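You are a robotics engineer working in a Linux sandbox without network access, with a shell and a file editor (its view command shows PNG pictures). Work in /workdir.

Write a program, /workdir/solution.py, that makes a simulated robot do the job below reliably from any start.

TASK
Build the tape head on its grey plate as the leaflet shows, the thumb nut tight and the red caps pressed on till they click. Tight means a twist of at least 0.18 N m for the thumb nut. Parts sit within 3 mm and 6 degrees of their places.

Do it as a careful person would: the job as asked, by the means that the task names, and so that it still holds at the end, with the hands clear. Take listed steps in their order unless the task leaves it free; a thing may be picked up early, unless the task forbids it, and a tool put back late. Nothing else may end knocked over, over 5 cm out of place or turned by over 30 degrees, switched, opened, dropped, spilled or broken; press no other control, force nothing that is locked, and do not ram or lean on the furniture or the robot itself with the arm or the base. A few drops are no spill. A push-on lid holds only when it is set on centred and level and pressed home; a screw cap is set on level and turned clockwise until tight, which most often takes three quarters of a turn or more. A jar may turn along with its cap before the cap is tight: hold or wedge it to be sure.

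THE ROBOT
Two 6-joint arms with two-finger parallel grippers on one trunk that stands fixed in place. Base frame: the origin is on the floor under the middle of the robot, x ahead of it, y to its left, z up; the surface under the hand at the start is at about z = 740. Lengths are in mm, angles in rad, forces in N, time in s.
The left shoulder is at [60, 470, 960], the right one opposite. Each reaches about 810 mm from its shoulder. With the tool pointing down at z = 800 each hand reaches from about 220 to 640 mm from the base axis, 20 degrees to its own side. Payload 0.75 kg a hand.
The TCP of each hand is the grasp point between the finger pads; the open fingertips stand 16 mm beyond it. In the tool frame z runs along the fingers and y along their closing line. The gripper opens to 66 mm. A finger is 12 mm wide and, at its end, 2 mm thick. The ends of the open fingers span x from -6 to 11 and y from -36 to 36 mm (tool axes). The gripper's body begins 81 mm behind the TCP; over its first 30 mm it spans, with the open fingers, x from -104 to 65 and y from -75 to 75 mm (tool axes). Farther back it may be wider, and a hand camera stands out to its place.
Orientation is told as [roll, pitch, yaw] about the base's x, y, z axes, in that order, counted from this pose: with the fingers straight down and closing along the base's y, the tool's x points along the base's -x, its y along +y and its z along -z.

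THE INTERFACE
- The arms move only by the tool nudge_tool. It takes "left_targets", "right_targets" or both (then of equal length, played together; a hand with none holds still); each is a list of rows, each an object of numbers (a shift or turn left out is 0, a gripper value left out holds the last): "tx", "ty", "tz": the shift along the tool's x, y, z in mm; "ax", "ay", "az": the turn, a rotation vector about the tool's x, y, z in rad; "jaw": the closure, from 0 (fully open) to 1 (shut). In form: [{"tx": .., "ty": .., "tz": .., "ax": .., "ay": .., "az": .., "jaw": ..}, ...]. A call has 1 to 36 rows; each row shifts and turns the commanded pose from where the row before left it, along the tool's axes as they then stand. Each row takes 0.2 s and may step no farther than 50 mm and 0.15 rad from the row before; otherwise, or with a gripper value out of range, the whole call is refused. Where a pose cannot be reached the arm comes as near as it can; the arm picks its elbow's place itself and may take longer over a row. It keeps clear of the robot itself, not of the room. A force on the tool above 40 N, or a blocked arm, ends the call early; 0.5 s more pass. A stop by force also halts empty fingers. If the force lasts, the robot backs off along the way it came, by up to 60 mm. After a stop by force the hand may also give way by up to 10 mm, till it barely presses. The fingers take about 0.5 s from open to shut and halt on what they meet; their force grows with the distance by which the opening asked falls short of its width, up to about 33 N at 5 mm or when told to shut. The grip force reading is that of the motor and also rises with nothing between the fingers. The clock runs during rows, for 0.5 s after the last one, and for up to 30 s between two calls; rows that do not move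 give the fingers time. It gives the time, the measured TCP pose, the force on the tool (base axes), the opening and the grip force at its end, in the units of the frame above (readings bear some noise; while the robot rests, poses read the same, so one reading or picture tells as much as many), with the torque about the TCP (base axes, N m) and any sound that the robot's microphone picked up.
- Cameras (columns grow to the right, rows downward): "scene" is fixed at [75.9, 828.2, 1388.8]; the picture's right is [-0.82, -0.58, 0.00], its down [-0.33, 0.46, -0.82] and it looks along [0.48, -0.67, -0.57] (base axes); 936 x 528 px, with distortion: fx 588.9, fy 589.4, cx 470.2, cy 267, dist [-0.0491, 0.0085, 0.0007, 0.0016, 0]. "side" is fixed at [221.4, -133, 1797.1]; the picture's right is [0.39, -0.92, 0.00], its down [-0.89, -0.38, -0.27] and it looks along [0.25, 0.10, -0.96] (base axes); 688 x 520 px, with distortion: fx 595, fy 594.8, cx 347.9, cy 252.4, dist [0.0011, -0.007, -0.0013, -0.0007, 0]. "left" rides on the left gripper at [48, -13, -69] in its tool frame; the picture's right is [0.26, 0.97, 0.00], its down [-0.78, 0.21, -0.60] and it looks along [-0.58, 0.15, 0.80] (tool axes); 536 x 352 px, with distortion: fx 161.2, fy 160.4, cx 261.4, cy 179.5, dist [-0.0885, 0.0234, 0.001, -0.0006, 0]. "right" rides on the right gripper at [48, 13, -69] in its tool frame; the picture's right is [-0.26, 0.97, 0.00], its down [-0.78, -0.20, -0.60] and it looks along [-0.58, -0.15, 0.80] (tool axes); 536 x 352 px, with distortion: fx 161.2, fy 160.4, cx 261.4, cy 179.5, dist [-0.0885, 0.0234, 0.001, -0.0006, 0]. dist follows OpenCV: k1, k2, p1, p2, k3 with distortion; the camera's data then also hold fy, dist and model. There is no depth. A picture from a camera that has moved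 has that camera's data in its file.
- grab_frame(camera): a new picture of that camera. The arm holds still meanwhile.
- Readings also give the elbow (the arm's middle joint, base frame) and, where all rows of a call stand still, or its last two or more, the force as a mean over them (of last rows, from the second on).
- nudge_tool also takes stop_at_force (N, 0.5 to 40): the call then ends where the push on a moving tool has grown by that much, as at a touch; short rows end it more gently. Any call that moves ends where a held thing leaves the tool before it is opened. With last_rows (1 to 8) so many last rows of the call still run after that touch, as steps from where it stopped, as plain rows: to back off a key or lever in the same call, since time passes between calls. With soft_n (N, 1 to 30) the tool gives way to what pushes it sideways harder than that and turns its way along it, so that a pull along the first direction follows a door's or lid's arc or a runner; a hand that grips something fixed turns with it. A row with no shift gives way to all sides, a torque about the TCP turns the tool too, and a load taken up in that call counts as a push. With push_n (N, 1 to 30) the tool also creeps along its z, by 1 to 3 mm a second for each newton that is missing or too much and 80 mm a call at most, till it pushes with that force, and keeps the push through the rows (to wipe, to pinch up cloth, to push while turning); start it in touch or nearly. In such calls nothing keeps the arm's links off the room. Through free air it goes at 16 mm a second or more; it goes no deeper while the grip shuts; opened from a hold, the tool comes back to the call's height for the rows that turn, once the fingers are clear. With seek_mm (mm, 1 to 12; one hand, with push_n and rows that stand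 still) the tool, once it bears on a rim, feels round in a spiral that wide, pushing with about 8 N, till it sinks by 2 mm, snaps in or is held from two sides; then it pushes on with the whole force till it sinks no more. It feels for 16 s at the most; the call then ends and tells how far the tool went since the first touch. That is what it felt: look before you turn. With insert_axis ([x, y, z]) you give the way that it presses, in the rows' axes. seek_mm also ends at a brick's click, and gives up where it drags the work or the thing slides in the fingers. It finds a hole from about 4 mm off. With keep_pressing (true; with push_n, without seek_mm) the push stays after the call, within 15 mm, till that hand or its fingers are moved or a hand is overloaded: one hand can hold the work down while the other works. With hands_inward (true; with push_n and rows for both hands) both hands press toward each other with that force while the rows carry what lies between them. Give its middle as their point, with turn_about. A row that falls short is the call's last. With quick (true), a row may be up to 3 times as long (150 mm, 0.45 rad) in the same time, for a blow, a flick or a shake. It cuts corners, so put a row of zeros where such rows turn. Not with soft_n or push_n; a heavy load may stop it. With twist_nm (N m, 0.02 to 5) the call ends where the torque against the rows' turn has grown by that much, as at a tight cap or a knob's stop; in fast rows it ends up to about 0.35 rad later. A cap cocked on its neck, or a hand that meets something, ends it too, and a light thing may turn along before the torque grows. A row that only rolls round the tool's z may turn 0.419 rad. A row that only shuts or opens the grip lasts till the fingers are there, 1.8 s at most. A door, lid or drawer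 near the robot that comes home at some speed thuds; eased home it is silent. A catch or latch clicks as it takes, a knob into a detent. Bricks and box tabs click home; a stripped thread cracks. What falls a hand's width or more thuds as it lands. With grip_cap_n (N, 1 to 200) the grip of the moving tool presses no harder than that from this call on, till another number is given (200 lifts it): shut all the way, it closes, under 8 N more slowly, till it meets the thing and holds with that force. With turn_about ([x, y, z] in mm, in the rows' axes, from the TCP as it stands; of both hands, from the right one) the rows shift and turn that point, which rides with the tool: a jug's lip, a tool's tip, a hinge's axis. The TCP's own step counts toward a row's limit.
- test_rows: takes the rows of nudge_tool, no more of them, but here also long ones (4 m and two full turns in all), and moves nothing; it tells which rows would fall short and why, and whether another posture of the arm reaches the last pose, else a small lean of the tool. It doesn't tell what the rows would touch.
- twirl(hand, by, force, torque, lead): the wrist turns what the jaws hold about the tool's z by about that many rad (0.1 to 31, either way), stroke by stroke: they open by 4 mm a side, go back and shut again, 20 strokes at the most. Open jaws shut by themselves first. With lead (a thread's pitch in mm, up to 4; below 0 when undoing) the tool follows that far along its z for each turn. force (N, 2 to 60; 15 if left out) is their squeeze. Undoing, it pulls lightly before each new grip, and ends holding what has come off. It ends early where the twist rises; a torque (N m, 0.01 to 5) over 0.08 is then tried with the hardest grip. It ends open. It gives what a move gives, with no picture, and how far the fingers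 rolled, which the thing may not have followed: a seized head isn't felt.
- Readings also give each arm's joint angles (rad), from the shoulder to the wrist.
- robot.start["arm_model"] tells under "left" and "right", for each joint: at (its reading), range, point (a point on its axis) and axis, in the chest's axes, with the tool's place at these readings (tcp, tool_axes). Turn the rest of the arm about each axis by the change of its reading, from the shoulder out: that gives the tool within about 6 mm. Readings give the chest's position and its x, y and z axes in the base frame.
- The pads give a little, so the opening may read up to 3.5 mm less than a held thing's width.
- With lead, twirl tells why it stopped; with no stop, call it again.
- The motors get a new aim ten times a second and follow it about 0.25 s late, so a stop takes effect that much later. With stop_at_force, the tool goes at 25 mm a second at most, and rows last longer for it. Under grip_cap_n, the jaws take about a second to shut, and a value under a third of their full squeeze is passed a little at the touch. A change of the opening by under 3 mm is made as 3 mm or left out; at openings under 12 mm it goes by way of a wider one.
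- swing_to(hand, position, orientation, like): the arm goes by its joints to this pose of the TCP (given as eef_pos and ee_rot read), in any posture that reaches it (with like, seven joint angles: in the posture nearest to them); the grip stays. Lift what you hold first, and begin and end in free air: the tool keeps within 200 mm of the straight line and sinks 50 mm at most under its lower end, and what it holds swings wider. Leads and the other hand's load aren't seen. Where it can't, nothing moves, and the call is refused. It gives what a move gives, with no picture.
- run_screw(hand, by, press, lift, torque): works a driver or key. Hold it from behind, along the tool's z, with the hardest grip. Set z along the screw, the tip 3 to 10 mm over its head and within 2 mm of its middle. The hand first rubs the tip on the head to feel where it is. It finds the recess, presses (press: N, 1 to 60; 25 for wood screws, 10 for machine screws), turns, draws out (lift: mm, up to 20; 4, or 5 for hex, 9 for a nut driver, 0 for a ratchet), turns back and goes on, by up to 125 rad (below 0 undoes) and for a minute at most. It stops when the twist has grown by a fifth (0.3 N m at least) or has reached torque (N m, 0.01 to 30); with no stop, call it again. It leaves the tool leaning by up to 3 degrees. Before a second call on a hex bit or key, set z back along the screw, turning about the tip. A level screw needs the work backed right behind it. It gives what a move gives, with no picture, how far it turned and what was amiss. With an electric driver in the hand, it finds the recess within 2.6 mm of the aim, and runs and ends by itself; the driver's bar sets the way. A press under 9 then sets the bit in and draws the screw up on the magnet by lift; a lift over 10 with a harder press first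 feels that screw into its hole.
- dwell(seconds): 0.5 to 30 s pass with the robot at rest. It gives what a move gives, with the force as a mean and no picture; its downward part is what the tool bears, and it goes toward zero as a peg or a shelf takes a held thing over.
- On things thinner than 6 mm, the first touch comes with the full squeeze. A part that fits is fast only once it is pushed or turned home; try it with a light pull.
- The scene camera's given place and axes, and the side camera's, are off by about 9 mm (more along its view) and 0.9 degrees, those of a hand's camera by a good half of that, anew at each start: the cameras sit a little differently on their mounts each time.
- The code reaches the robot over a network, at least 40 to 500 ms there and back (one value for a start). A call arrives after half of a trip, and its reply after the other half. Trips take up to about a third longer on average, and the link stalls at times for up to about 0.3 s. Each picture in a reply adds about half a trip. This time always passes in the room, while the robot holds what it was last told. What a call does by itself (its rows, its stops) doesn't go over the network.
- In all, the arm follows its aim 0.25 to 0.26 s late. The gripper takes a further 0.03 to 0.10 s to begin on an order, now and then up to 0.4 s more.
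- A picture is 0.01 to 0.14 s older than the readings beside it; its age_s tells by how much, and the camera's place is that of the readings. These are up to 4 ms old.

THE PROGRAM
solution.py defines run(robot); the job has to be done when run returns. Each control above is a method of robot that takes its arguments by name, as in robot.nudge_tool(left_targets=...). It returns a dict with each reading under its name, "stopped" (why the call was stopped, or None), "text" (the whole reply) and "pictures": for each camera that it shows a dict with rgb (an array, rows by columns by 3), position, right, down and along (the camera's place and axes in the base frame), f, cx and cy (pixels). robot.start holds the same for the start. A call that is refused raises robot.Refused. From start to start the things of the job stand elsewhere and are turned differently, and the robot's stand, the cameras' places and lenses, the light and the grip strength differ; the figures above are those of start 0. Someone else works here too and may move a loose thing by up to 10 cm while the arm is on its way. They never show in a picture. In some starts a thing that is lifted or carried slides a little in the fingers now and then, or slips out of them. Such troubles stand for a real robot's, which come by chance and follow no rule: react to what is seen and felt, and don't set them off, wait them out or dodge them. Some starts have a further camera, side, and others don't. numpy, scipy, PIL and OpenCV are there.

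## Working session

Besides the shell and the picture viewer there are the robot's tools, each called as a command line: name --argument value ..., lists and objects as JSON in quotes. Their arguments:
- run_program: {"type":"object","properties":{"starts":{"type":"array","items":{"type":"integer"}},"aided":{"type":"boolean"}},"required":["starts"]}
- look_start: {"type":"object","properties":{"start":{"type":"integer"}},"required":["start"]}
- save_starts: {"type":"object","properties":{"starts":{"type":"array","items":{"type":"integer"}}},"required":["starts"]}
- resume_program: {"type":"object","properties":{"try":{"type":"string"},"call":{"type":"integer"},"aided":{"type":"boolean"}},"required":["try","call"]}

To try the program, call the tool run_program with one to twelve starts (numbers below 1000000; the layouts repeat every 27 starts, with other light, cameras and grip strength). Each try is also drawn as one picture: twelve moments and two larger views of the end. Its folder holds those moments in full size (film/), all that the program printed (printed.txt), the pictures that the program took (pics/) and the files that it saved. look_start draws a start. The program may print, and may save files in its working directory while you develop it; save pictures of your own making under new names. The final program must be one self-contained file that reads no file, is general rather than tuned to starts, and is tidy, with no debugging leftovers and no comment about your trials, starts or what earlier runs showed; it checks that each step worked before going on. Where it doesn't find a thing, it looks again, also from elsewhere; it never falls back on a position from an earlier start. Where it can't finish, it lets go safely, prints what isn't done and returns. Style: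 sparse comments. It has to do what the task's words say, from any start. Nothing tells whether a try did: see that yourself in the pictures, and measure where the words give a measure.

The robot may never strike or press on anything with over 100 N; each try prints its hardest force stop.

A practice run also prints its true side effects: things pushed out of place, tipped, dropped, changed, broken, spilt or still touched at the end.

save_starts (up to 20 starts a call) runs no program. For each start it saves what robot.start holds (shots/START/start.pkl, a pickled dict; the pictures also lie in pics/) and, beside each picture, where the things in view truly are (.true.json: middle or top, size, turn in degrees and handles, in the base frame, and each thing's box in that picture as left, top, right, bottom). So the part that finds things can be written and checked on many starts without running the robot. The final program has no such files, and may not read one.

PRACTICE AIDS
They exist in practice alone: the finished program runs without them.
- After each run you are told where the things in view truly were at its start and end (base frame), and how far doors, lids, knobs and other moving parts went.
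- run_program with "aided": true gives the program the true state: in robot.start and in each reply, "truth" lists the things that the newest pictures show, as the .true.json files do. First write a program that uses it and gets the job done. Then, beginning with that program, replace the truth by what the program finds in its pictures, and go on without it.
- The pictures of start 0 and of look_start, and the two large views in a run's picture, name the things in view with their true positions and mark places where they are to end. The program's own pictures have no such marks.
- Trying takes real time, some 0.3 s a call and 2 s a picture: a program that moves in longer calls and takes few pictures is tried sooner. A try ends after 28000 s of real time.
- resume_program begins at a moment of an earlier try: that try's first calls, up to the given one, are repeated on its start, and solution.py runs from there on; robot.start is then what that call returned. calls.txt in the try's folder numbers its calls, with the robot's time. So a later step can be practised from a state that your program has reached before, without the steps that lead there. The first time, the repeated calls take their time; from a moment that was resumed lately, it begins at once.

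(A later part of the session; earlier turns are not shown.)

```bash
cd /workdir && cat src/j_job.py src/z_run.py
```

```text
# ---------------------------------------------------------------- getting about and looking

class Retry(Exception):
    """A step went wrong in a way that a new attempt may mend."""


class Lost(Exception):
    """The job cannot go on."""


# From the plate's middle: the arm's side, the tool's place, its heading and its lean.
LOOKOUTS = ((1, (-100, 140, 180), 0, 0), (1, (-90, 290, 170), 0, 0), (1, (50, 345, 130), 0, 0.35),
            (-1, (-80, -160, 200), 0.3, 0), (-1, (-90, -340, 150), 0.2, 0), (-1, (40, -345, 130), 0.2, 0.35),
            (1, (-110, 0, 150), -0.2, 0))
WIDE_MARGIN, CLOSE_MARGIN = 9.0, 4.5


class Station:
    """The two arms and what they know of the bench."""

    def __init__(self, robot):
        self.robot, self.world, self.sounds = robot, World(), []
        self.arms = [Arm(robot, self.world, name, self.sounds) for name in ('left', 'right')]
        self.mishaps, self.fallen, self.margin = (Retry, Stopped, robot.Refused), set(), WIDE_MARGIN
        self.plate = self.leaflet = self.front = self.area = None
        self.active = self.grasp = self.finder = self.lost_at = None

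    def loose(self, kind=None):
        return [body for body in self.world.bodies
                if body.kind in PARTS and not body.parent and kind in (None, body.kind)]

    def missing(self):
        return [kind for kind, count in PARTS.items() if sum(body.kind is kind for body in self.world.bodies) < count]

    def clicked(self):
        """A pop after the click means that the fit has come apart again."""
        heard = ' '.join(self.sounds)
        return max(heard.rfind('snap'), heard.rfind('click')) > heard.rfind('pop')

    def home(self, arm):
        return stance((270, 400 * arm.side, 230), 0, 0)

    def use(self, arm):
        """Only one arm is over the work at a time."""
        if self.active not in (None, arm):
            self.travel(self.active, self.home(self.active))
            if arm:
                arm.take(self.active.reply)
        self.active = arm

    def travel(self, arm, goal):
        load = (arm.held.kind, inv(arm.pose) @ self.world.pose(arm.held)) if arm.held else None
        route = Room(self.world, arm, arm.opening, self.margin, load).route(arm.q, arm.joints_for(arm.reachable(goal)))
        if route is None:
            raise Retry('there is no clear way')
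        arm.follow(route)

    def forget(self, part, fell=False):
        self.lost_at = self.world.pose(part)[:2, 3]
        print('FORGET', part.kind.name, self.lost_at, fell)  #D
        self.world.remove(part)
        if fell:
            self.fallen.add(part.kind)

    def look(self, arm, survey=False):
        """Brings the world up to date with a new picture, and returns how each body matches it."""
        world, view = self.world, arm.view()
        if arm.held:
            self.watch_load(arm, view)
        tracks = world.learn(view, arm, world.bodies)
        for part, track in tracks.items():
            part.belief = min(part.belief + track.verdict(), 2)
            if part in self.loose() and (part.belief < 0 or track.vacant > 0.7 and track.size > 10):
                self.forget(part)
        self.finder = Finder(world, arm, view)
        if survey:
            self.finder.align(self.leaflet)
        for kind in self.missing():
            if kind in self.fallen:
                self.find_fallen(kind)
        self.finder.parts(PARTS if survey else self.missing(), self.area)
        return tracks

    def find_fallen(self, kind):
        if kind is not WIPER:
            Finder(self.world, self.finder.arm, self.finder.view, fallen=True).tumbled(kind, self.area)

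    def watch_load(self, arm, view):
        """A part has slid in the fingers if its edges fit much better when it is free to."""
        world, part, slack = self.world, arm.held, self.grasp.slack(4, 0.1, 4, 3, 100)
        cover = world.cover.copy()
        cover[part.slots, part.slots] += slack ** 2
        fits = [world.fit(view, arm, [part], option)[2].get(part) for option in (None, cover)]
        print('   load', [track and (int(track.good.sum()), round(track.match, 2)) for track in fits])  #D
        if all(fits) and fits[1].good.sum() > 1.25 * fits[0].good.sum() + 4:
            print('SLID')  #D
            world.loosen(part.slots, slack)

    def find_plate(self):
        """Finds the bench's front edge, the plate, and the leaflet that stands against the wall."""
        world, (left, right) = self.world, self.arms
        for arm in self.arms:
            world.learn(View(self.robot.start['pictures'][arm.name]), arm, [arm.jaws])
        right.swing(right.joints_for(self.home(right)))
        left.swing(left.joints_for(stance((280, 130, 220), 0, 0)))
        self.active = left
        for ahead, y in itertools.product((110, 70), (130, 0, 260)):
            self.front = self.front or Finder(world, left, left.view()).front_edge()
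            self.travel(left, stance((self.front + ahead if self.front else 280, y, 220), 0, 0))
            finder = Finder(world, left, left.view())
            world.learn(finder.view, left, world.bodies)
            self.plate = self.plate or self.front and finder.plate(self.front)
            self.leaflet = self.plate and finder.leaflet(self.plate)
            if self.leaflet:
                x, y = (world.pose(self.leaflet) @ shift(155))[:2, 3]
                world.add(WALL, shift(x, y), (12, 1, 0.5, 0.05, 0.05, 15))
                self.front = finder.front_edge() or self.front
                y = world.pose(self.plate)[Y, 3]
                self.area = grid((self.front, x), (y - 490, y + 490), 3).reshape(-1, 3)
                return finder.parts(PARTS, self.area)
        raise Lost('the plate and its leaflet were not found')

    def search(self, wanted, least=0, near=None):
        """Goes round the lookouts, and then round them a little aside, till nothing is wanted."""
        middle, lookouts = self.world.pose(self.plate)[:3, 3], LOOKOUTS
        if near is not None:
            lookouts = sorted(LOOKOUTS, key=lambda lookout: norm((middle + lookout[1])[:2] + (50, 0) - near))
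        rounds = itertools.product(((0, 0, 0), (45, 60, -20), (-30, -70, -30)), lookouts)
        for count, (aside, (side, place, heading, lean)) in enumerate(rounds):
            if count >= least and not wanted():
                return
            if count == len(LOOKOUTS) and not least:
                self.fallen.update(self.missing())
            arm = self.arms[side < 0]
            self.use(arm)
            if arm.opening < 60:
                arm.grip(66)
            try:
                self.travel(arm, stance(middle + place + np.multiply(aside, (1, side, 1)), heading, lean))
            except self.mishaps:
                continue
            self.look(arm, survey=True)


# ---------------------------------------------------------------- the job

NO_PLAN = np.inf, None, None, None, None


class Job(Station):
    def __init__(self, robot):
        super().__init__(robot)
        self.sites, self.tried = leaflet_steps(), []

    def place_of(self, site, height=None):
        pose = self.world.pose(self.plate) @ shift(*site.at, site.seat if height is None else height)
        return pose @ turn(Z, np.pi / 2) if site.kind is WIPER else pose

    def tool_for(self, arm, place, heading):
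        """The tool's pose that brings the held part to place."""
        return place @ turn(Z, heading - self.grasp.across * np.pi / 2) @ inv(self.world.pose(arm.held)) @ arm.pose

    def find_fallen(self, kind):
        """A part may also have come to rest on the pin that it was meant for."""
        site, part = next(site for site in self.sites if not site.done), None
        if site.kind is kind and not site.part:
            part = self.finder.on_pin(kind, self.place_of(site), np.arange(0, site.entry - site.seat + 2, 2))
            print('ONPIN', part and self.world.pose(part)[:3, 3])  #D
        if not part:
            super().find_fallen(kind)
        elif self.world.pose(part)[Z, 3] < (site.stop if kind in (NUT, CAP) else site.seat) + 2.5:
            self.world.put(part, self.world.pose(part), (0.3, 0.3, 1, 3, 3, 0.05), self.plate)
            site.part = part

    # ---- planning

    def rate(self, options, place, rises, ignore):
        rooms = {}
        for grasp in options:
            key = grasp.arm, grasp.opening
            rooms[key] = rooms.get(key) or Room(self.world, *key, self.margin, ignore=ignore)
            cost, heading = grasp.best_heading(rooms[key], place, rises)
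            if heading is not None:
                yield grasp, (cost + 0.3 * self.tried.count((grasp.arm, grasp.lean)), heading)

    def free_spots(self, part, arms, count):
        """Places on the bench with room for a part, as near to the arms as may be."""
        plate, radius = self.world.pose(self.plate)[:2, 3], part.kind.radius
        cloud = Room(self.world, self.arms[0], 66, self.margin, ignore=[part]).cloud
        cloud, edge = cloud[cloud[:, Z] < 60, :2], self.front + min(radius + 14, 32)
        spots = grid((edge, plate[X] + 60), (-240, 400), 10).reshape(-1, 3)[:, :2]
        room = np.array([norm(cloud - spot).min() for spot in spots]) - radius
        reach = np.max([norm(spots - arm.shoulder[:2, 3]) - 30 * (arm.side < 0) for arm in arms], 0)
        tight = np.maximum(0, 35 - room) + np.maximum(0, self.front + radius + 35 - spots[:, X])
        cost = np.maximum(reach, 520) + 2 * tight
        chosen = []
        for k in np.argsort(cost + 0.2 * norm(spots - self.world.pose(part)[:2, 3])):
            fits = room[k] > 6 and reach[k] < 760
            if fits and len(chosen) < count and all(norm(spots[k] - other) > 30 for other in chosen):
                chosen.append(spots[k])
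        turns = np.arange(4 if part.kind is WIPER else 1) * np.pi / 4
        return [shift(*spot) @ turn(Z, facing) for spot in chosen for facing in turns]

    def plan_rest(self, part, picks):
        """A plan that leaves a part on the bench: upright, else so that it falls upright, else on its side."""
        spots = self.free_spots(part, {grasp.arm for grasp in picks} or self.arms, 8)
        for tilt in 0, 0.4, 0.8, 1.75:
            places = [spot @ part.kind.resting(tilt, k * np.pi / 4) for spot in spots for k in range(8 if tilt else 1)]
            plans = [(picks[grasp][0] + cost, grasp, picks[grasp][1], place, heading)
                     for place in places for grasp, (cost, heading) in self.rate(picks, place, (0, 45), [part])]
            if plans:
                return min(plans, key=lambda plan: plan[0])
        return NO_PLAN

    def plan(self, part, site):
        """Cost, grasp and heading to pick a part up, and where to bring it: to its site or to a spot on the way."""
        kind, here = part.kind, self.world.pose(part)
        lift = site.entry - site.seat
        options = grasps(self.arms, kind, astray(here))
        picks = dict(self.rate(options, here, (0, 45), [part]))
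        if astray(here):
            return self.plan_rest(part, picks)
        fitting = [grasp for grasp in options if grasp.may_fit]
        ends = dict(self.rate(fitting, self.place_of(site), (10 * (kind is ROLL), lift / 2 + 5, lift + 20),
                              [part] + [s.part for s in self.sites if kind is ROLL]))
        plans = [(picks[grasp][0] + ends[grasp][0], grasp, picks[grasp][1], None, ends[grasp][1])
                 for grasp in picks if grasp in ends]
        if min([plan[0] for plan in plans], default=np.inf) > 3:
            for place in self.free_spots(part, {grasp.arm for grasp in (*picks, *ends)} or self.arms, 8):
                there = dict(self.rate({*picks, *ends}, place, (0, 45), [part]))
                onward = min([there[grasp][0] + ends[grasp][0] for grasp in ends if grasp in there], default=np.inf)
                plans += [(cost + there[grasp][0] + onward + 1.5, grasp, heading, place, there[grasp][1])
                          for grasp, (cost, heading) in picks.items() if grasp in there and np.isfinite(onward)]
        return min(plans, key=lambda plan: plan[0], default=NO_PLAN)

    # ---- handling

    def pick(self, part, grasp, heading, lift):
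        arm, world = grasp.arm, self.world
        self.tried.append((arm, grasp.lean))
        self.use(arm)

        def goal(rise):
            return shift(z=rise) @ grasp.at(world.pose(part), heading)

        def sight(doubt, least):
            world.loosen(part.slots, (doubt, doubt, 0, 0, 0, 20 * doubt * (part.kind is WIPER)))
            track = self.look(arm).get(part)
            if part in world.bodies and track and track.match < least:
                self.forget(part)
            if part not in world.bodies:
                raise Retry('it is not where it was')

        self.travel(arm, goal(45))
        arm.grip(grasp.opening)
        sight(3, 0.3)
        for rise in (20, 8):
            arm.slide(goal(rise))
        sight(0.3, 0.3)
        arm.slide(goal(3))
        arm.settle(goal(0), 0.7)
        arm.grip(0)
        if not -5 < arm.opening - grasp.width < 2.5:
            arm.grip(grasp.opening)
            self.forget(part)
            raise Retry('the fingers did not close on it')
        hold = inv(arm.pose) @ world.pose(part)
        hold = hold @ turn(Z, heading_of(inv(hold)))
        hold[Y, 3] = inv(grasp.tool)[Y, 3]
        world.put(part, arm.pose @ hold @ turn(Z, -grasp.across * np.pi / 2), grasp.slack(1.5, 0.2, 0.5, 4, 15), arm)
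        arm.held, self.grasp = part, grasp
        arm.slide(shift(z=lift) @ arm.pose, step=6)
        track = self.look(arm).get(part)
        if part.kind is NUT and track and track.match < 0.5:
            self.fallen.add(NUT)
            raise Retry('it is held askew')

    def holds(self, arm):
        return arm.held is not None and arm.opening > self.grasp.width - 7

    def release(self, arm, pose, sigmas, parent, rise):
        part, arm.held = arm.held, None
        self.world.put(part, pose, sigmas, parent)
        arm.grip(self.grasp.opening)
        arm.slide(shift(z=rise) @ arm.pose, step=8)
        return self.look(arm).get(part)

    def set_down(self, arm, place, heading):
        world, part = self.world, arm.held
        self.travel(arm, shift(z=20) @ self.tool_for(arm, place, heading))
        self.look(arm)
        for rise in (8, 3, 0, -1):
            arm.slide(shift(z=rise) @ self.tool_for(arm, place, heading), learn=rise > 0)
        self.release(arm, shift(*world.pose(part)[:2, 3]) @ turn(Z, heading_of(world.pose(part))),
                     (2, 2, 0.02, 0.05, 0.05, 30 if part.kind is WIPER else 0.05), None, 45)

    def insert(self, arm, site, heading):
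        world, kind, part = self.world, site.kind, arm.held

        def over(height, turned=0.0):
            return self.tool_for(arm, self.place_of(site, height), heading - turned)

        self.travel(arm, over(site.entry + 20))
        self.look(arm)
        for _ in range(4):
            for rise in (12, 7, 4):
                arm.slide(over(site.entry + rise), step=3)
            self.look(arm)
            arm.settle(over(site.entry + 2))
            print('aligned', world.pose(part)[:3, 3] - self.place_of(site, site.entry + 2)[:3, 3])  #D
            foot = self.lower(arm, site, over)
            world.loosen(self.plate.slots, (0.4, 0.4, 0, 0, 0, 3))
            if foot < site.caught:
                break
            print('BLOCKED')  #D
        else:
            raise Retry('it does not go on')
        if kind is CAP:
            self.press(arm)
        elif kind is NUT:
            first_turn = [arm.reachable(over(foot, turned)) for turned in np.arange(9) / 8]
            arm.follow([arm.joints_for(tool) for tool in first_turn], push=4, learn=False)
        elif foot > site.stop + 4:
            print('EARLY', foot)  #D
            arm.follow([arm.q], learn=False)
        site.part = part
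        track = self.release(arm, self.place_of(site, foot if kind is NUT else None), (0.2, 0.2, 1.5, 3, 3, 0.05),
                             self.plate, site.entry + 20 - foot)
        print('seated', world.state[part.slots], track and '%.0f %.2f' % (track.size, track.match))  #D
        unseen = track and track.size > 10 and track.match < 0.3
        if unseen or world.pose(part)[Z, 3] > site.seat + 3 + 7 * (kind is NUT):
            site.part = None
            self.forget(part, fell=True)
            raise Retry('it is not seen in its place')

    def lower(self, arm, site, over):
        """Feeds the held part down its pin, circling a little where it catches. Tells how low its foot got."""
        def foot():
            return self.world.pose(arm.held)[Z, 3]

        def lags(height):
            return foot() > max(height, site.stop) + (2.8 if foot() > site.caught else 4.5)

        heights = site.entry - np.array([1, 4, 8, 13, 19, 25, 32, 39, 46, 53, 60, 67, 74])
        for height in [*heights[heights > site.stop + 2], site.stop, site.stop - 1.5]:
            arm.slide(over(height), step=3, learn=False)
            print(height, np.r_[self.world.pose(arm.held)[:3, 3] - self.place_of(site, height)[:3, 3]], arm.force)  #D
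            if lags(height):
                level = foot() - 1.5
                around = [shift(*1.5 * point) @ over(level) for point in [*circle(8), np.zeros(3)]]
                arm.follow([arm.joints_for(tool) for tool in around], learn=False)
                level = max(height, min(level - 4.5, foot() - 3))
                arm.slide(over(level), step=3, learn=False)
                print('WIGGLE')  #D
                print(height, np.r_[self.world.pose(arm.held)[:3, 3] - self.place_of(site, height)[:3, 3]], arm.force)  #D
                if lags(level):
                    break
        return foot()

    def press(self, arm):
        """Pushes down harder and harder till a click is heard, and ends with a light push."""
        for push in (6, 11, 16, 21, 26):
            if self.clicked() or arm.force[Z] > 28:
                break
            arm.follow([arm.joints_for(shift(z=-1) @ arm.pose)], push=push, learn=False)
            print('press', push, arm.pose[:3, 3], arm.force)  #D
        arm.follow([arm.q], push=7, learn=False)

    def reach_for(self, part, rises=(5, 25)):
        """Brings the handiest arm over a part, and returns that arm."""
        half = np.array([0, 0, part.kind.height / 2])
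        place = shift(*carry(self.world.pose(part), half) - half)
        options = [grasp for grasp in grasps(self.arms, part.kind) if grasp.may_fit or not part.parent]
        options = dict(self.rate(options, place, rises, [part]))
        if not options:
            raise Retry('it is out of reach')
        grasp = min(options, key=lambda option: options[option][0])
        self.use(grasp.arm)
        self.travel(grasp.arm, shift(z=rises[-1]) @ grasp.at(place, options[grasp][1]))
        return grasp.arm

    def examine(self, part):
        """How a part has fallen shows only from close by, so it is found anew from there."""
        arm = self.reach_for(part, (50,))
        arm.grip(66)
        self.forget(part)
        self.look(arm)

    def press_on(self, site):
        """Presses a cap that has not clicked yet with the tips of the shut fingers."""
        arm = self.reach_for(site.part)
        self.look(arm)
        arm.grip(0)
        for rise in (8, 4, 2, 0):
            top = carry(self.world.pose(site.part), np.array([0, 0, CAP.height + rise]))
            arm.slide(shift(*top - carry(arm.pose, FINGERTIP)) @ arm.pose, step=3, learn=rise > 2)
        self.press(arm)
        arm.slide(shift(z=25) @ arm.pose, step=8)
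        arm.grip(40)
        if not self.clicked():
            raise Retry('it does not click')

    def screw_down(self, site):
        """Runs the nut down in strokes till it resists, then makes sure of the twist."""
        arm, nut, idle = self.reach_for(site.part), site.part, [0.07]
        for _ in range(14):
            self.regrip(arm, nut, -2.3)
            try:
                arm.roll(4.6, 0.2, twist_nm=0.18)
                print('stroke', arm.twist(), arm.pose[:3, 3] - self.world.pose(nut)[:3, 3], arm.opening, arm.force)  #D
                if arm.twist() < 0.2:
                    idle.append(arm.twist())
                    continue
            except Stopped:
                self.world.loosen(self.plate.slots, (1, 1, 0, 0, 0, 8))
            self.regrip(arm, nut, min(arm.q[5], 0.8))
            twist = self.tighten(arm, np.clip(np.median(idle), 0.04, 0.1))
            site.fast = twist > NUT_TWIST + 0.03 and self.world.pose(nut)[Z, 3] < site.seat + 2
            if site.fast:
                break
        arm.grip(NUT.width + 16)
        arm.slide(shift(z=30) @ arm.pose, step=8)
        if not site.fast:
            raise Retry('it does not get tight')

    def regrip(self, arm, nut, twist):
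        arm.grip(NUT.width + 16)
        arm.roll(twist - arm.q[5])
        self.world.loosen(nut.slots, (0, 0, 1, 0, 0, 0))
        self.look(arm)
        goal = stance(self.world.pose(nut)[:3, 3] + (0, 0, 15), heading_of(arm.pose), 0)
        arm.slide(goal)
        arm.settle(goal, 0.6)
        print('regrip', arm.pose[:3, 3] - goal[:3, 3], self.world.pose(nut)[Z, 3], as_six(inv(goal) @ arm.pose)[3:], arm.q[2])  #D
        arm.grip(0)

    def tighten(self, arm, friction):
        """Turns in small steps, and returns the highest mean twist of three steps in a row."""
        twists, best, arm.adrift = [], 0, True
        for count in range(14):
            arm.roll(0.06)
            twists.append(arm.twist() - friction)
            best = max(best, sum(twists[-3:]) / 3)
            print('check %.2f %.2f' % (twists[-1], best), arm.opening)  #D
            if arm.opening < NUT.width - 4 or count > 2 and best > NUT_TWIST + 0.09 or count > 5 and best < 0.07:
                break
        return best

    def fetch(self, site):
        """Brings a part to its site, or a stage nearer to it."""
        self.search(lambda: not site.part and not self.loose(site.kind), near=self.lost_at)
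        if not site.part and not self.loose(site.kind):
            raise Lost(f'no {site.kind.name} is to be seen')
        for part in self.loose(site.kind):
            if site.kind in self.fallen and part in self.world.bodies:
                self.examine(part)
        if site.part:
            return
        plans = [(*self.plan(part, site), part) for part in self.loose(site.kind)]
        if not any(np.isfinite(plan[0]) for plan in plans):
            self.margin = CLOSE_MARGIN
            for *_, part in plans:
                self.search(lambda: False, least=2, near=self.world.pose(part)[:2, 3])
            raise Retry('there is none within reach')
        best = min(plans, key=lambda plan: plan[0] - 4 * min(plan[-1].belief, 1))
        _, grasp, heading, spot, last_heading, part = best
        print('PLAN', site.kind.name, '%.1f' % best[0], grasp.arm.name, grasp.lean, grasp.across, heading, None if spot is None else (spot[:2, 3], tilt_of(spot)), last_heading)  #D
        to_pin_top = (self.place_of(site, site.entry) - self.world.pose(part))[:3, 3]
        self.pick(part, grasp, heading, 20 + max(0, to_pin_top[Z]) * (norm(to_pin_top[:2]) < 15))
        if spot is None:
            self.insert(grasp.arm, site, last_heading)
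        else:
            self.set_down(grasp.arm, spot, last_heading)

    def recover(self):
        """Frees the hand after a mishap. What it still holds is set down on the bench."""
        arm = self.active
        if arm.held and not self.holds(arm):
            self.forget(arm.held, fell=True)
            arm.held = None
        if arm.shut and not arm.held:
            arm.grip(max(30, arm.opening + 16))
        self.world.loosen(self.plate.slots, (2, 2, 0, 0, 0, 12))
        if arm.pose[Z, 3] < 130:
            arm.slide(shift(z=min(80, 150 - arm.pose[Z, 3])) @ arm.pose, step=8)
        self.look(arm)
        if arm.held:
            *_, place, heading = self.plan_rest(arm.held, {self.grasp: (0, None)})
            if place is None:
                raise Retry('there is no room to set it down')
            self.set_down(arm, place, heading)

    def fill(self, site):
        trouble, self.tried, self.margin = None, [], WIDE_MARGIN
        self.sounds.clear()
        for _ in range(18):
            try:
                if trouble:
                    self.recover()
                trouble = None
                if not site.done:
                    step = self.fetch if not site.part else self.screw_down if site.kind is NUT else self.press_on
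                    step(site)
            except self.mishaps as error:
                print('TROUBLE', repr(error))  #D
                print(f'Mishap with the {site.kind.name}: {error}')
                trouble = error
            if site.kind is CAP:
                site.fast = self.clicked()
            if site.done and not trouble:
                return
        raise Lost(f'{site.kind.name}: {trouble}')

    def leave(self):
        """Lets go, takes the hands clear and tells what is not done."""
        for _ in range(3):
            try:
                if self.leaflet:
                    self.recover()
                self.use(None)
                break
            except self.mishaps as trouble:
                print('Could not clear the hand:', trouble)
        undone = [site.kind.name for site in self.sites if not site.done]
        print('Not done: ' + ', '.join(undone) if undone else 'The tape head is built.')


def run(robot):
    job = Job(robot)
    try:
        job.find_plate()
        job.search(job.missing, least=len(LOOKOUTS))
        for site in job.sites:
            job.fill(site)
    except (Lost, *job.mishaps) as trouble:
        print('Stopped:', trouble)
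    job.leave()
```

```bash
cd /workdir && cat src/a_geom.py src/b_things.py src/c_view.py src/d_world.py
```

```text
"""Builds the tape head with two soft arms, guided by their hand cameras.

Lengths are in mm, and heights count from the bench top. Poses are 4 x 4 matrices; small
changes of a pose are six numbers, a shift in mm and a rotation vector in mrad.
"""
import functools
import itertools

import cv2
import numpy as np
from scipy.spatial import ConvexHull
from scipy.spatial.transform import Rotation

BENCH = 740.0
X, Y, Z = range(3)


# ---------------------------------------------------------------- geometry

def shift(x=0.0, y=0.0, z=0.0):
    pose = np.eye(4)
    pose[:3, 3] = x, y, z
    return pose


def turn(axis, angle):
    pose, i, j = np.eye(4), (axis + 1) % 3, (axis + 2) % 3
    pose[i, i] = pose[j, j] = np.cos(angle)
    pose[j, i] = np.sin(angle)
    pose[i, j] = -pose[j, i]
    return pose


def change(six):
    pose = shift(*six[:3])
    pose[:3, :3] = cv2.Rodrigues(np.asarray(six[3:], float) / 1000)[0]
    return pose


def as_six(pose):
    return np.r_[pose[:3, 3], Rotation.from_matrix(pose[:3, :3]).as_rotvec() * 1000]


def inv(pose):
    back = np.eye(4)
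    back[:3, :3] = pose[:3, :3].T
    back[:3, 3] = -pose[:3, 3] @ pose[:3, :3]
    return back


def carry(pose, points):
    return points @ pose[:3, :3].T + pose[:3, 3]


def norm(vectors):
    return np.sqrt(np.sum(np.square(vectors), -1))


def wrap(angle, period=2 * np.pi):
    return (angle + period / 2) % period - period / 2


def tilt_of(pose):
    return np.arccos(np.clip(pose[Z, Z], -1, 1))


def astray(pose):
    """Whether a part does not stand plainly on the bench."""
    return tilt_of(pose) > 0.12 or pose[Z, 3] > 3


def circle(count):
    angle = np.arange(count) * 2 * np.pi / count
    return np.stack([np.cos(angle), np.sin(angle), 0 * angle], 1)


def line(a, b, step=2.5):
    a, b = np.asarray(a, float), np.asarray(b, float)
    count = max(2, int(norm(b - a) / step))
    return a + (np.arange(count)[:, None] + 0.5) / count * (b - a)


def slopes(pose_at, state, slots, frame):
    """How a pose changes, in the axes of frame, with the given slots of the state."""
    before, after = inv(frame), inv(pose_at(state)) @ frame
    out = np.zeros((6, len(state)))
    for slot in slots:
        moved = state.copy()
        moved[slot] += 1e-4
        d = (before @ pose_at(moved) @ after - np.eye(4)) * 1e4
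        out[:, slot] = d[0, 3], d[1, 3], d[2, 3], d[2, 1] * 1e3, d[0, 2] * 1e3, d[1, 0] * 1e3
    return out


class Tube:
    """An upright cylinder. Its edges: b(ottom), t(op), s(ides), h(ole), u(nder hole); faint ones in capitals."""

    def __init__(self, low, high, radius, bore=0.0, edges='btsh', at=(0.0, 0.0)):
        self.low, self.high, self.radius, self.bore = low, high, radius, bore
        self.edges, self.at = edges, np.array([*at, 0.0])
        around = circle(int(8 + radius * 0.7))
        levels = np.linspace(low, high, 2 + int((high - low) / 9))
        self.skin = np.vstack([self.at + around * radius + (0, 0, z) for z in levels])

    def outline(self, eye, faint):
        """Yields edge points with their tangents and outward directions."""
        edges = self.edges.lower() if faint else self.edges
        for edge, out, up in (('b', 1, -1), ('t', 1, 1), ('h', -1, 1), ('u', -1, -1)):
            radius, z = self.radius if out > 0 else self.bore, self.high if up > 0 else self.low
            if edge in edges and radius and (out > 0 or up * (eye[Z] - z) > 0):
                around = circle(int(np.clip(radius * 3, 20, 90)))
                yield (self.at + around * radius + (0, 0, z), np.cross((0, 0, 1), around),
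                       around * out + (0, 0, up))
        away = (eye - self.at)[:2]
        if 's' in edges and norm(away) > self.radius:
            for side in (1, -1):
                angle = np.arctan2(away[1], away[0]) + side * np.arccos(self.radius / norm(away))
                out = np.array([np.cos(angle), np.sin(angle), 0])
                foot = self.at + out * self.radius
                yield line(foot + (0, 0, self.low), foot + (0, 0, self.high), 2), (0, 0, 1), out

    def hides(self, points, eye, grow):
        ray = eye - points + 1e-9
        a = (self.low - grow - points[:, Z]) / ray[:, Z]
        b = (self.high + grow - points[:, Z]) / ray[:, Z]
        enter, leave = np.maximum(np.minimum(a, b), 0), np.minimum(np.maximum(a, b), 1)
        start, ray = (points - self.at)[:, :2], ray[:, :2]
        nearest = np.clip(-np.sum(start * ray, 1) / np.sum(ray * ray, 1), enter, leave)
        least, first, last = (norm(start + t[:, None] * ray) for t in (nearest, enter, leave))
        return (leave > enter) & (least < self.radius + grow) & (np.maximum(first, last) > self.bore - grow)

    def gap(self, points):
        reach = norm((points - self.at)[:, :2])
        inward = self.bore - reach if self.bore else -np.inf
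        return np.maximum(np.maximum(reach - self.radius, inward),
                          np.maximum(self.low - points[:, Z], points[:, Z] - self.high))


class Hull:
    """A convex solid, with crisp edges given as (from, to, outward direction)."""

    def __init__(self, corners, edges=()):
        self.skin, self.edges = np.array(corners, float), edges
        self.planes = np.unique(ConvexHull(self.skin).equations.round(4), axis=0)

    def outline(self, eye, faint):
        for a, b, out in self.edges:
            along = np.subtract(b, a)
            yield line(a, b, 1.5 + norm(along) / 100), along / norm(along), out

    def hides(self, points, eye, grow):
        height = points @ self.planes[:, :3].T + self.planes[:, 3] - grow
        rate = (eye - points) @ self.planes[:, :3].T + 1e-9
        enter = np.where(rate < 0, -height / rate, 0).max(1)
        leave = np.where(rate > 0, -height / rate, 1).min(1)
        return np.minimum(leave, 1) > np.maximum(enter, 0)

    def gap(self, points):
        return (points @ self.planes[:, :3].T + self.planes[:, 3]).max(1)


def box(xs, ys, zs, edges='', pose=np.eye(4), step=None):
    spans, crisp = np.array([xs, ys, zs], float), []
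    for axis, ends in itertools.product(range(3), itertools.product((0, 1), repeat=2)):
        if ('s' if axis == Z else 'bt'[ends[1]]) in edges:
            others, pair, out = [k for k in range(3) if k != axis], np.zeros((2, 3)), np.zeros(3)
            pair[:, axis], pair[:, others] = spans[axis], spans[others, ends]
            out[others] = 2 * np.array(ends) - 1
            crisp.append((*carry(pose, pair), pose[:3, :3] @ out))
    solid = Hull(carry(pose, np.array(list(itertools.product(*spans)))), crisp)
    if step:
        grid = [np.linspace(a, b, 2 + int((b - a) / step)) for a, b in spans]
        solid.skin = carry(pose, np.array(list(itertools.product(*grid))))
    return solid


# ---------------------------------------------------------------- the things of the job

class Kind:
    """A shape with its tint, a mark that shows the tint and, for a part, where the finger pads take it."""

    def __init__(self, name, tint, solids, width=0.0, grip_height=0.0, depth=6.0, aside=0.0, play=10.0):
        self.name, self.tint, self.solids = name, tint, solids
        self.width, self.grip_height, self.depth, self.aside, self.play = width, grip_height, depth, aside, play
        self.skin = np.vstack([solid.skin for solid in solids])
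        self.height, self.radius = self.skin[:, Z].max(), norm(self.skin[:, :2]).max()
        first = solids[0]
        if isinstance(first, Hull):
            self.mark = first.skin.mean(0) * (1, 1, 0.3)
        else:
            self.mark = np.array([0, 0.78 * first.radius, first.high])

    def resting(self, tilt, heading=0.0):
        """The pose on the ground with its middle over the origin and its top tilted toward heading."""
        pose = turn(Z, heading) @ turn(Y, tilt) @ shift(z=-self.height / 2)
        return shift(z=-carry(pose, self.skin)[:, Z].min()) @ pose


SPINDLE, POCKET = (0.0, 60.0), (-40.0, -104.0)
NEAR_POST, MIDDLE_POST, END_POST = (-36.0, -52.0), (42.0, -28.0), (36.0, -98.0)
MAT, PLATE_TOP, SPINDLE_TOP, POST_TOP, POCKET_TOP = 1.2, 13.7, 98.5, 70.0, 25.3

PLATE = Kind('plate', 'grey', [
    box((-68, 68), (-125, 125), (0, PLATE_TOP), 'bts', step=12),
    Tube(PLATE_TOP, 81, 6, 0, 'bs', SPINDLE), Tube(81, SPINDLE_TOP, 4, 0, 's', SPINDLE),
    box((-16.5, 16.5), (-10.5, 10.5), (PLATE_TOP, POCKET_TOP), 't', shift(*POCKET), step=8),
    *[tube for post in (NEAR_POST, MIDDLE_POST, END_POST) for tube in (
        Tube(PLATE_TOP, 22, 7, 0, 'bts', post), Tube(22, 61, 5, 0, 'ts', post),
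        Tube(61, POST_TOP, 4, 0, 'ts', post))]])
LEAFLET = Kind('leaflet', 'pale', [
    box((0, 2), (-210, 210), (0, 300), 'bs', turn(Y, 0.349), step=14),
    box((2, 145), (-210, 210), (0, 3), 'b', step=20),
    Hull([(x, y, z) for x, z in ((3, 0), (145, 0), (55, 145)) for y in (-190, 190)])])
ROBOT_BASE = box((-200, 165), (-298, 298), (-100, 65))
WALL = Kind('wall', 'grey', [box((0, 40), (-900, 900), (0, 900), 'b')])
RING = Kind('brake ring', 'brown', [Tube(0, 10.2, 22, 6.15)], 43, 7, 4.5)
HUB = Kind('reel hub', 'dark', [Tube(0, 3.4, 60, 0, 'bt'), Tube(3.4, 29, 36.5, 34.2, 'tsh'),
                                Tube(3.4, 33.7, 11.8, 6.15, 'th')], 23.6, 26, 8, play=6)
ROLL = Kind('tape roll', 'brown', [Tube(0, 30.3, 54.9, 37.3)], 17.6, 25, 5, aside=46.1, play=7)
DISC = Kind('clamp disc', 'blue', [Tube(0, 3.4, 45.8, 0, 'bt'), Tube(3.4, 15.3, 14.5, 6.1, 'bth')], 29, 11, 5)
SLEEVE = Kind('spacer sleeve', 'pale', [Tube(0, 11.8, 11.1, 6.2, 'thBSU')], 22, 7.5, 5)
NUT = Kind('thumb nut', 'brass', [Tube(5.4, 17, 15.2, 4.2, 'thBS'), Tube(0, 5.4, 9.3, 4.2, 'BSU')], 30, 12, 6)
GUIDE = Kind('guide roller', 'pale', [Tube(0, 4, 14.2, 0, 'bT'), Tube(4, 35, 11, 0, 's'),
                                      Tube(35, 38, 14.2, 5.25, 'thB')], 28, 26, 6)
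PINCH = Kind('pinch roller', 'dark', [Tube(1.2, 36.8, 15.8, 0, 'bts'), Tube(36.8, 37.8, 8, 5.25, 'th')], 32, 25, 8)
CAP = Kind('red cap', 'red', [Tube(0, 11.9, 9.1, 0, 'bts'), Tube(11.9, 13.8, 7.1, 0, 't')], 18, 8, 5)
WIPER = Kind('felt wiper', 'felt', [box((-7, 7), (-12.8, 12.8), (0, 45.6), 'bts', step=7)], 26, 34, 8)
NUT_TWIST = 0.18
PARTS = {RING: 1, HUB: 1, ROLL: 1, DISC: 1, SLEEVE: 1, NUT: 1, PINCH: 1, GUIDE: 2, CAP: 3, WIPER: 1}


class Site:
    """A part's place on the plate, with the heights of its foot: home, meeting its pin, and as low as it is carried."""

    def __init__(self, kind, at, seat, entry, stop=None):
        self.kind, self.at, self.seat, self.entry, self.stop = kind, at, seat, entry, stop or seat
        self.caught = entry - min(6, (entry - self.stop) / 2)
        self.part, self.fast = None, kind not in (NUT, CAP)

    @property
    def done(self):
        return self.part is not None and self.fast


def leaflet_steps():
    posts = NEAR_POST, MIDDLE_POST, END_POST
    return [Site(RING, SPINDLE, 14, SPINDLE_TOP), Site(HUB, SPINDLE, 24, SPINDLE_TOP),
            Site(ROLL, SPINDLE, 27.5, 53, 35), Site(DISC, SPINDLE, 58, SPINDLE_TOP),
            Site(SLEEVE, SPINDLE, 74, SPINDLE_TOP), Site(NUT, SPINDLE, 86, SPINDLE_TOP, 92.5),
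            *[Site(kind, post, 24, POST_TOP) for kind, post in zip((PINCH, GUIDE, GUIDE), posts)],
            *[Site(CAP, post, 63, POST_TOP, 64) for post in posts], Site(WIPER, POCKET, 14, POCKET_TOP)]


@functools.lru_cache(maxsize=64)
def fingers(opening):
    """Two wedges and their thumb loops, in the tool frame."""
    wedges, loops = [], []
    for side in (1, -1):
        def point(x, out, back):
            return x, side * (opening / 2 + out), 16 - back
        far = [point(-1.79 - 0.356 * back, 0.08 + 0.098 * back, back) for back in (2, 58)]
        near = [point(7.96 + 0.203 * back, 2.23 + 0.429 * back, back) for back in (2, 44)]
        tip = [point(x, 0, 0) for x in (1, 6.6)]
        wedges.append(Hull([point(x, out, back) for back in (0, 62) for x in (-1.8 - 0.356 * back, 8 + 0.203 * back)
                            for out in (0.08 + 0.098 * back, 2.23 + 0.46 * back)],
                           [(*far, (-1, -side, 0)), (*near, (1, side, 0)), (*tip, (0, -side, 1))]))
        loops.append(Hull([point(x, out, back) for out in (7, 36)
                           for x, back in ((14, 46), (22, 51), (26, 62), (22, 90), (-24, 90), (-24, 62))]))
    return wedges, loops


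FINGERTIP = np.array([5.0, 0, 16])
HAND = [box((-28, 24), (-72, 72), (-112, -74)), box((22, 65), (-26, 26), (-95, -58)),
        box((-40, 40), (-42, 42), (-240, -110)),
        Hull([(x, y, z) for x, z in ((-25, -100), (-104, -94), (-118, -122), (-80, -143), (-25, -130))
              for y in (-23, 23)])]


# ---------------------------------------------------------------- pictures

class View:
    """One picture of a hand camera, with its colours sorted into tints."""

    def __init__(self, picture):
        self.lens = [picture[key] for key in ('f', 'fy', 'cx', 'cy')] + list(picture['dist'][:4])
        self.rgb = cv2.GaussianBlur(np.asarray(picture['rgb'], np.float32), (0, 0), 0.6)
        self.rows, self.columns = self.rgb.shape[:2]
        some = self.rgb[::3, ::3].reshape(-1, 3)
        most, least = some.max(1), some.min(1)
        neutral = some[(most > 70) & (most < 245) & (least > 0.7 * most)]
        cast = np.median(neutral / neutral.mean(1, keepdims=True), 0) if len(neutral) > 200 else 1
        hue, saturation, value = cv2.split(cv2.cvtColor(self.rgb / np.float32(cast), cv2.COLOR_RGB2HSV))
        green = (hue > 130) & (hue < 195)
        bench = green & (saturation > 0.4) & (value > 40)
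        value = value / (np.percentile(value[bench], 60) if bench.sum() > 500 else 125)
        colour, warm = (saturation - 0.3) * value, (hue + 30) % 360 - 30
        bench = green & (colour > 0.07)
        dull = ~bench & (colour < 0.1)
        yellow = (warm > 30) & (warm < 110) & (saturation > 0.1) & (value > 0.45)
        masks = {'bench': bench, 'grey': dull, 'dark': dull & (value < 0.85), 'pale': dull & (value > 0.55),
                 'red': (warm < 12) & (saturation > 0.3) & (value > 0.3),
                 'brown': (warm > 5) & (warm < 50) & (saturation > 0.2) & (value > 0.2),
                 'blue': (hue > 200) & (hue < 250) & (saturation > 0.4) & (value > 0.4),
                 'brass': yellow | (self.rgb[..., :2].min(2) > 240), 'felt': yellow | dull & (value < 0.5),
                 'finger': dull & (value < 0.6)}
        self.tints = {name: cv2.GaussianBlur(mask.astype(np.float32), (0, 0), 0.7) for name, mask in masks.items()}

    def pixels(self, points):
        fx, fy, cx, cy, k1, k2, p1, p2 = self.lens
        depth = np.maximum(points[..., Z], 1e-3)
        x, y = np.clip(points[..., X] / depth, -5, 5), np.clip(points[..., Y] / depth, -5, 5)
        r2 = x * x + y * y
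        k = 1 + k1 * r2 + k2 * r2 * r2
        return np.stack([fx * (x * k + 2 * p1 * x * y + p2 * (r2 + 2 * x * x)) + cx,
                         fy * (y * k + p1 * (r2 + 2 * y * y) + 2 * p2 * x * y) + cy], -1)

    def shows(self, pixels):
        u, v = pixels[..., 0], pixels[..., 1]
        return (u > 5) & (u < self.columns - 6) & (v > 5) & (v < self.rows - 6)

    @staticmethod
    def sample(image, pixels, method=cv2.INTER_LINEAR):
        return cv2.remap(image, pixels.astype(np.float32), None, method, borderMode=cv2.BORDER_REPLICATE)

    def across(self, image, pixels, normals, reach):
        """Profiles of the image across an edge, from inside to outside in half pixels."""
        steps = np.arange(-int(2 * reach), int(2 * reach) + 1) / 2
        middle = pixels[:, None] + steps[:, None] * normals[:, None]
        beside = (normals[:, ::-1] * (1, -1))[:, None]
        return steps, sum(self.sample(image, middle + k * beside, cv2.INTER_CUBIC) for k in (-1, 0, 1)) / 3


def peak(steps, strength, reach):
    """The place and height of the best peak within reach in each profile."""
    off, before, after = steps / reach[:, None], np.roll(strength, 1, 1), np.roll(strength, -1, 1)
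    heights = strength * ((strength >= before) & (strength >= after) & (np.abs(off) <= 1))
    best = np.arange(len(strength)), np.argmax(heights * np.exp(-0.5 * off ** 2), 1)
    between = 0.5 * (before - after)[best] / np.minimum((before - 2 * strength + after)[best], -1e-6)
    return steps[best[1]] + np.clip(between, -1, 1) / 2, heights[best]


class Track:
    """The edges of one body in one view, and how they pull on its pose before the camera."""

    def __init__(self, view, body, slope):
        self.view, self.body, self.slope = view, body, slope
        self.count, self.match, self.size, self.vacant, self.spread, self.chosen_at = 0, 0.0, 0.0, 0.0, 0.0, np.inf

    def select(self, pose, blinds, framed=True):
        """Picks the edge points in sight; blinds are (pose, solids, margin) of what may hide them."""
        solids, eye = self.body.kind.solids, inv(pose)[:3, 3]
        edges = [np.broadcast_arrays(*edge) for solid in solids for edge in solid.outline(eye, self.body.fallen)]
        points, tangents, outward = (np.vstack(part) for part in zip(*edges))
        if not self.body.parent and not self.body.fallen:
            points[:, Z] = np.maximum(points[:, Z], MAT)
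        seen = carry(pose, points)
        keep = np.nonzero(self.view.shows(self.view.pixels(seen)) & (seen[:, Z] > 20) | (not framed))[0]
        for solid in solids:
            keep = keep[~solid.hides(points[keep], eye, -0.15)]
        for other, hiders, margin in blinds:
            back = inv(other)
            for solid in hiders:
                keep = keep[~solid.hides(carry(back, seen[keep]), back[:3, 3], margin)]
        self.points, self.tangents, self.outward = points[keep], tangents[keep], outward[keep]
        beyond = self.points + 0.8 * self.outward
        self.rim = ~np.any([solid.hides(2 * beyond - eye, eye, -0.15) for solid in solids], 0)
        self.count, self.chosen_at = len(keep), pose[:3, 3]

    @property
    def merit(self):
        return np.where(self.good, 1, -1.5).sum()

    def verdict(self):
        """How much this view speaks for the body being there, from -1 to 1."""
        return (2 * self.match - 1) * min(1, self.size / (12 + self.body.kind.radius))

    def project(self, pose):
        seen = carry(pose, self.points)
        pixels = self.view.pixels(seen)
        rates = np.stack([self.view.pixels(seen + step) - pixels for step in np.eye(3) * 0.01], 2) * 100
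        along, out = (np.einsum('nij,nj->ni', rates, v @ pose[:3, :3].T) for v in (self.tangents, self.outward))
        normals = along[:, ::-1] * (1, -1) / (norm(along)[:, None] + 1e-9)
        normals *= np.where(np.sum(normals * out, 1) < 0, -1, 1)[:, None]
        pull = np.einsum('nij,ni->nj', rates, normals)
        return pixels, normals, np.hstack([pull, np.cross(seen, pull) / 1000]), np.minimum(norm(along), 1.2)

    def measure(self, pose, doubt, widest, narrowing):
        """Normal equations for a change of pose. Far edges are sought by tint, near ones by contrast."""
        view, tint = self.view, self.body.kind.tint
        pixels, normals, rows, spacing = self.project(pose)
        spread = np.sqrt(np.maximum(np.sum(rows @ doubt * rows, 1), 0))
        reach = np.maximum(np.minimum(2.5 * spread + 1.5, widest) * narrowing, 1.5)
        steps, mask = view.across(view.tints[tint], pixels, normals, reach.max() + 2.5)
        miss, height = peak(steps, -np.gradient(mask, axis=1), reach)
        trust = (self.rim & (height > 0.07)) * 1.0
        near = np.nonzero(reach < 3)[0]
        if len(near):
            steps, colours = view.across(view.rgb, pixels[near], normals[near], 5)
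            slope = 2 * np.gradient(colours, axis=1)
            on_bench, green = peak(steps, slope @ ((0, 1, -1) if tint == 'blue' else (-1, 1, 0)), reach[near])
            anywhere, contrast = peak(steps, norm(slope), reach[near])
            beyond = pixels[near] + (on_bench[:, None] + 2) * normals[near]
            outside = view.sample(view.tints['bench'], beyond[None])[0]
            clear = self.rim[near] & (outside > 0.5) & (green > 8)
            miss[near] = np.where(clear, on_bench, anywhere)
            trust[near] = np.where(clear, 1, 0.6 * (contrast > 10))
        scale = np.maximum(0.35, reach / 4)
        weight = trust * spacing / 4 / (scale ** 2 + miss ** 2)
        self.pixels = pixels  #D
        self.spread, self.good = np.median(spread), (trust > 0) & (np.abs(miss) < 0.8)
        within = np.array([pixels - depth * normals for depth in (1.5, 3)])
        inside = view.sample(view.tints[tint], within).max(0) > 0.4
        empty = view.sample(view.tints['bench'], within).min(0) > 0.5
        self.size = max(spacing[self.rim].sum(), 1e-6)
        self.match = spacing[self.rim & self.good & inside].sum() / self.size
        self.vacant = spacing[self.rim & empty].sum() / self.size
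        return rows.T @ (weight[:, None] * rows), rows.T @ (weight * miss)


# ---------------------------------------------------------------- where things are

STANDING = np.array([1, 1, 0.02, 0.05, 0.05, 0.05])


class Body:
    """A thing that stands on the bench, or rides on a parent: the plate or an arm."""

    def __init__(self, kind, slots, parent=None, fallen=False):
        self.kind, self.slots, self.parent, self.fallen = kind, slots, parent, fallen
        self.base, self.belief = np.eye(4), 0.0

    def pose_at(self, state):
        pose = self.base @ change(state[self.slots])
        return self.parent.pose_at(state) @ pose if self.parent else pose

    def all_slots(self):
        return np.r_[self.slots, self.parent.slots] if self.parent else self.slots


def agreement(tracks):
    """The share of the expected outlines that is seen."""
    seen = sum(track.match * track.size for track in tracks.values())
    return seen / (sum(track.size for track in tracks.values()) + 10)


class World:
    """One Kalman filter over the errors of both arms and the poses of all bodies."""

    def __init__(self):
        self.state, self.cover, self.bodies = np.zeros(0), np.zeros((0, 0)), []
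        self.unused, self.dice = [], np.random.default_rng(0)

    def new_slots(self, sigmas):
        slots = len(self.state) + np.arange(len(sigmas))
        self.state, self.cover = np.pad(self.state, (0, len(sigmas))), np.pad(self.cover, (0, len(sigmas)))
        self.loosen(slots, sigmas)
        return slots

    def loosen(self, slots, sigmas, keep=1.0):
        self.state[slots] *= keep
        self.cover[slots] *= keep
        self.cover[:, slots] *= keep
        self.cover[slots, slots] += np.square(sigmas)

    def pose(self, thing):
        return thing.pose_at(self.state)

    def put(self, body, pose, sigmas, parent=None):
        body.parent, body.base = parent, inv(self.pose(parent)) @ pose if parent else pose
        self.loosen(body.slots, sigmas, keep=0.0)

    def add(self, kind, pose, sigmas):
        body = Body(kind, self.unused.pop() if self.unused else self.new_slots(np.zeros(6)))
        self.put(body, pose, sigmas)
        self.bodies.append(body)
        return body

    def remove(self, body):
        self.bodies.remove(body)
        self.unused.append(body.slots)

    def is_free(self, kind, pose):
        core = carry(pose, kind.skin * 0.7 + (0, 0, 3))
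        return all(solid.gap(carry(inv(self.pose(body)), core)).min() > 0
                   for body in self.bodies for solid in body.kind.solids)

    def blinds(self, arm, state, body=None):
        """What stands before or near a body as the camera sees it, in the camera's frame."""
        back = inv(arm.camera_at(state))
        out = [(back @ arm.pose_at(state), arm.wedges + arm.loops, 0.8)]
        aim = (back @ body.pose_at(state))[:3, 3] if body else None
        for other in self.bodies:
            pose = back @ other.pose_at(state)
            if body:
                spans = sum((b.kind.radius + b.kind.height) / norm(c) for b, c in ((body, aim), (other, pose[:3, 3])))
                if other is body or norm(aim / norm(aim) - pose[:3, 3] / norm(pose[:3, 3])) > spans:
                    continue
            out.append((pose, other.kind.solids, 0.8 if other.parent is arm else 0.4))
        return out

    def fit(self, view, arm, bodies, cover=None, widest=24, guess=None):
        """The state, its covariance and the tracks that the view would give; nothing is kept."""
        cover = self.cover if cover is None else cover
        state, known = (self.state if guess is None else guess).copy(), np.linalg.inv(cover)
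        for _ in range(3):
            camera = arm.camera_at(state)
            own = slopes(arm.camera_at, state, arm.slots, camera)
            tracks = [Track(view, body, slopes(body.pose_at, state, body.all_slots(), camera) - own) for body in bodies]
            for narrowing in (1, 0.75, 0.55, 0.4, 0.28, 0.2, 0.13, 0.09, 0.06, 0.06):
                back, weight, pull = inv(arm.camera_at(state)), known.copy(), known @ (self.state - state)
                for track in tracks:
                    pose = back @ track.body.pose_at(state)
                    if norm(pose[:3, 3] - track.chosen_at) > 3:
                        track.select(pose, self.blinds(arm, state, track.body) if track.body is not arm.jaws else [])
                    if track.count >= 6:
                        a, b = track.measure(pose, track.slope @ cover @ track.slope.T, widest, narrowing)
                        weight += track.slope.T @ a @ track.slope
                        pull += track.slope.T @ b
                state = state + np.linalg.solve(weight, pull)
            if norm(as_six(back @ camera)[3:]) < 10:
                break
        cover = np.linalg.inv(weight)
        return state, (cover + cover.T) / 2, {track.body: track for track in tracks if track.count >= 6}

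    def accept(self, state, cover):
        """Large corrections are not quite linear, and so leave some doubt behind."""
        self.state, self.cover = state, cover + np.diag(0.08 * (state - self.state)) ** 2

    def learn(self, view, arm, bodies):
        """Takes in a view, leaving out the bodies that don't match it, and returns the tracks."""
        state, cover, tracks = self.fit(view, arm, bodies)
        if tracks and np.median([track.spread for track in tracks.values()]) > 3:
            for _ in range(24):
                if agreement(tracks) > 0.65:
                    break
                guess = self.state + 1.5 * np.linalg.cholesky(self.cover) @ self.dice.standard_normal(len(state))
                other = self.fit(view, arm, bodies, guess=guess)
                print('   restart %.2f %.2f' % (agreement(tracks), agreement(other[2])))  #D
                if agreement(other[2]) > max(0.5, agreement(tracks) + 0.1):
                    state, cover, tracks = other
        matching = [body for body, track in tracks.items() if track.match > 0.3]
        if any(track.good.sum() > 3 for body, track in tracks.items() if body not in matching):
            state, cover, again = self.fit(view, arm, matching, guess=state if agreement(tracks) > 0.5 else None)
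            tracks.update(again)
        self.accept(state, cover)
        return tracks
```

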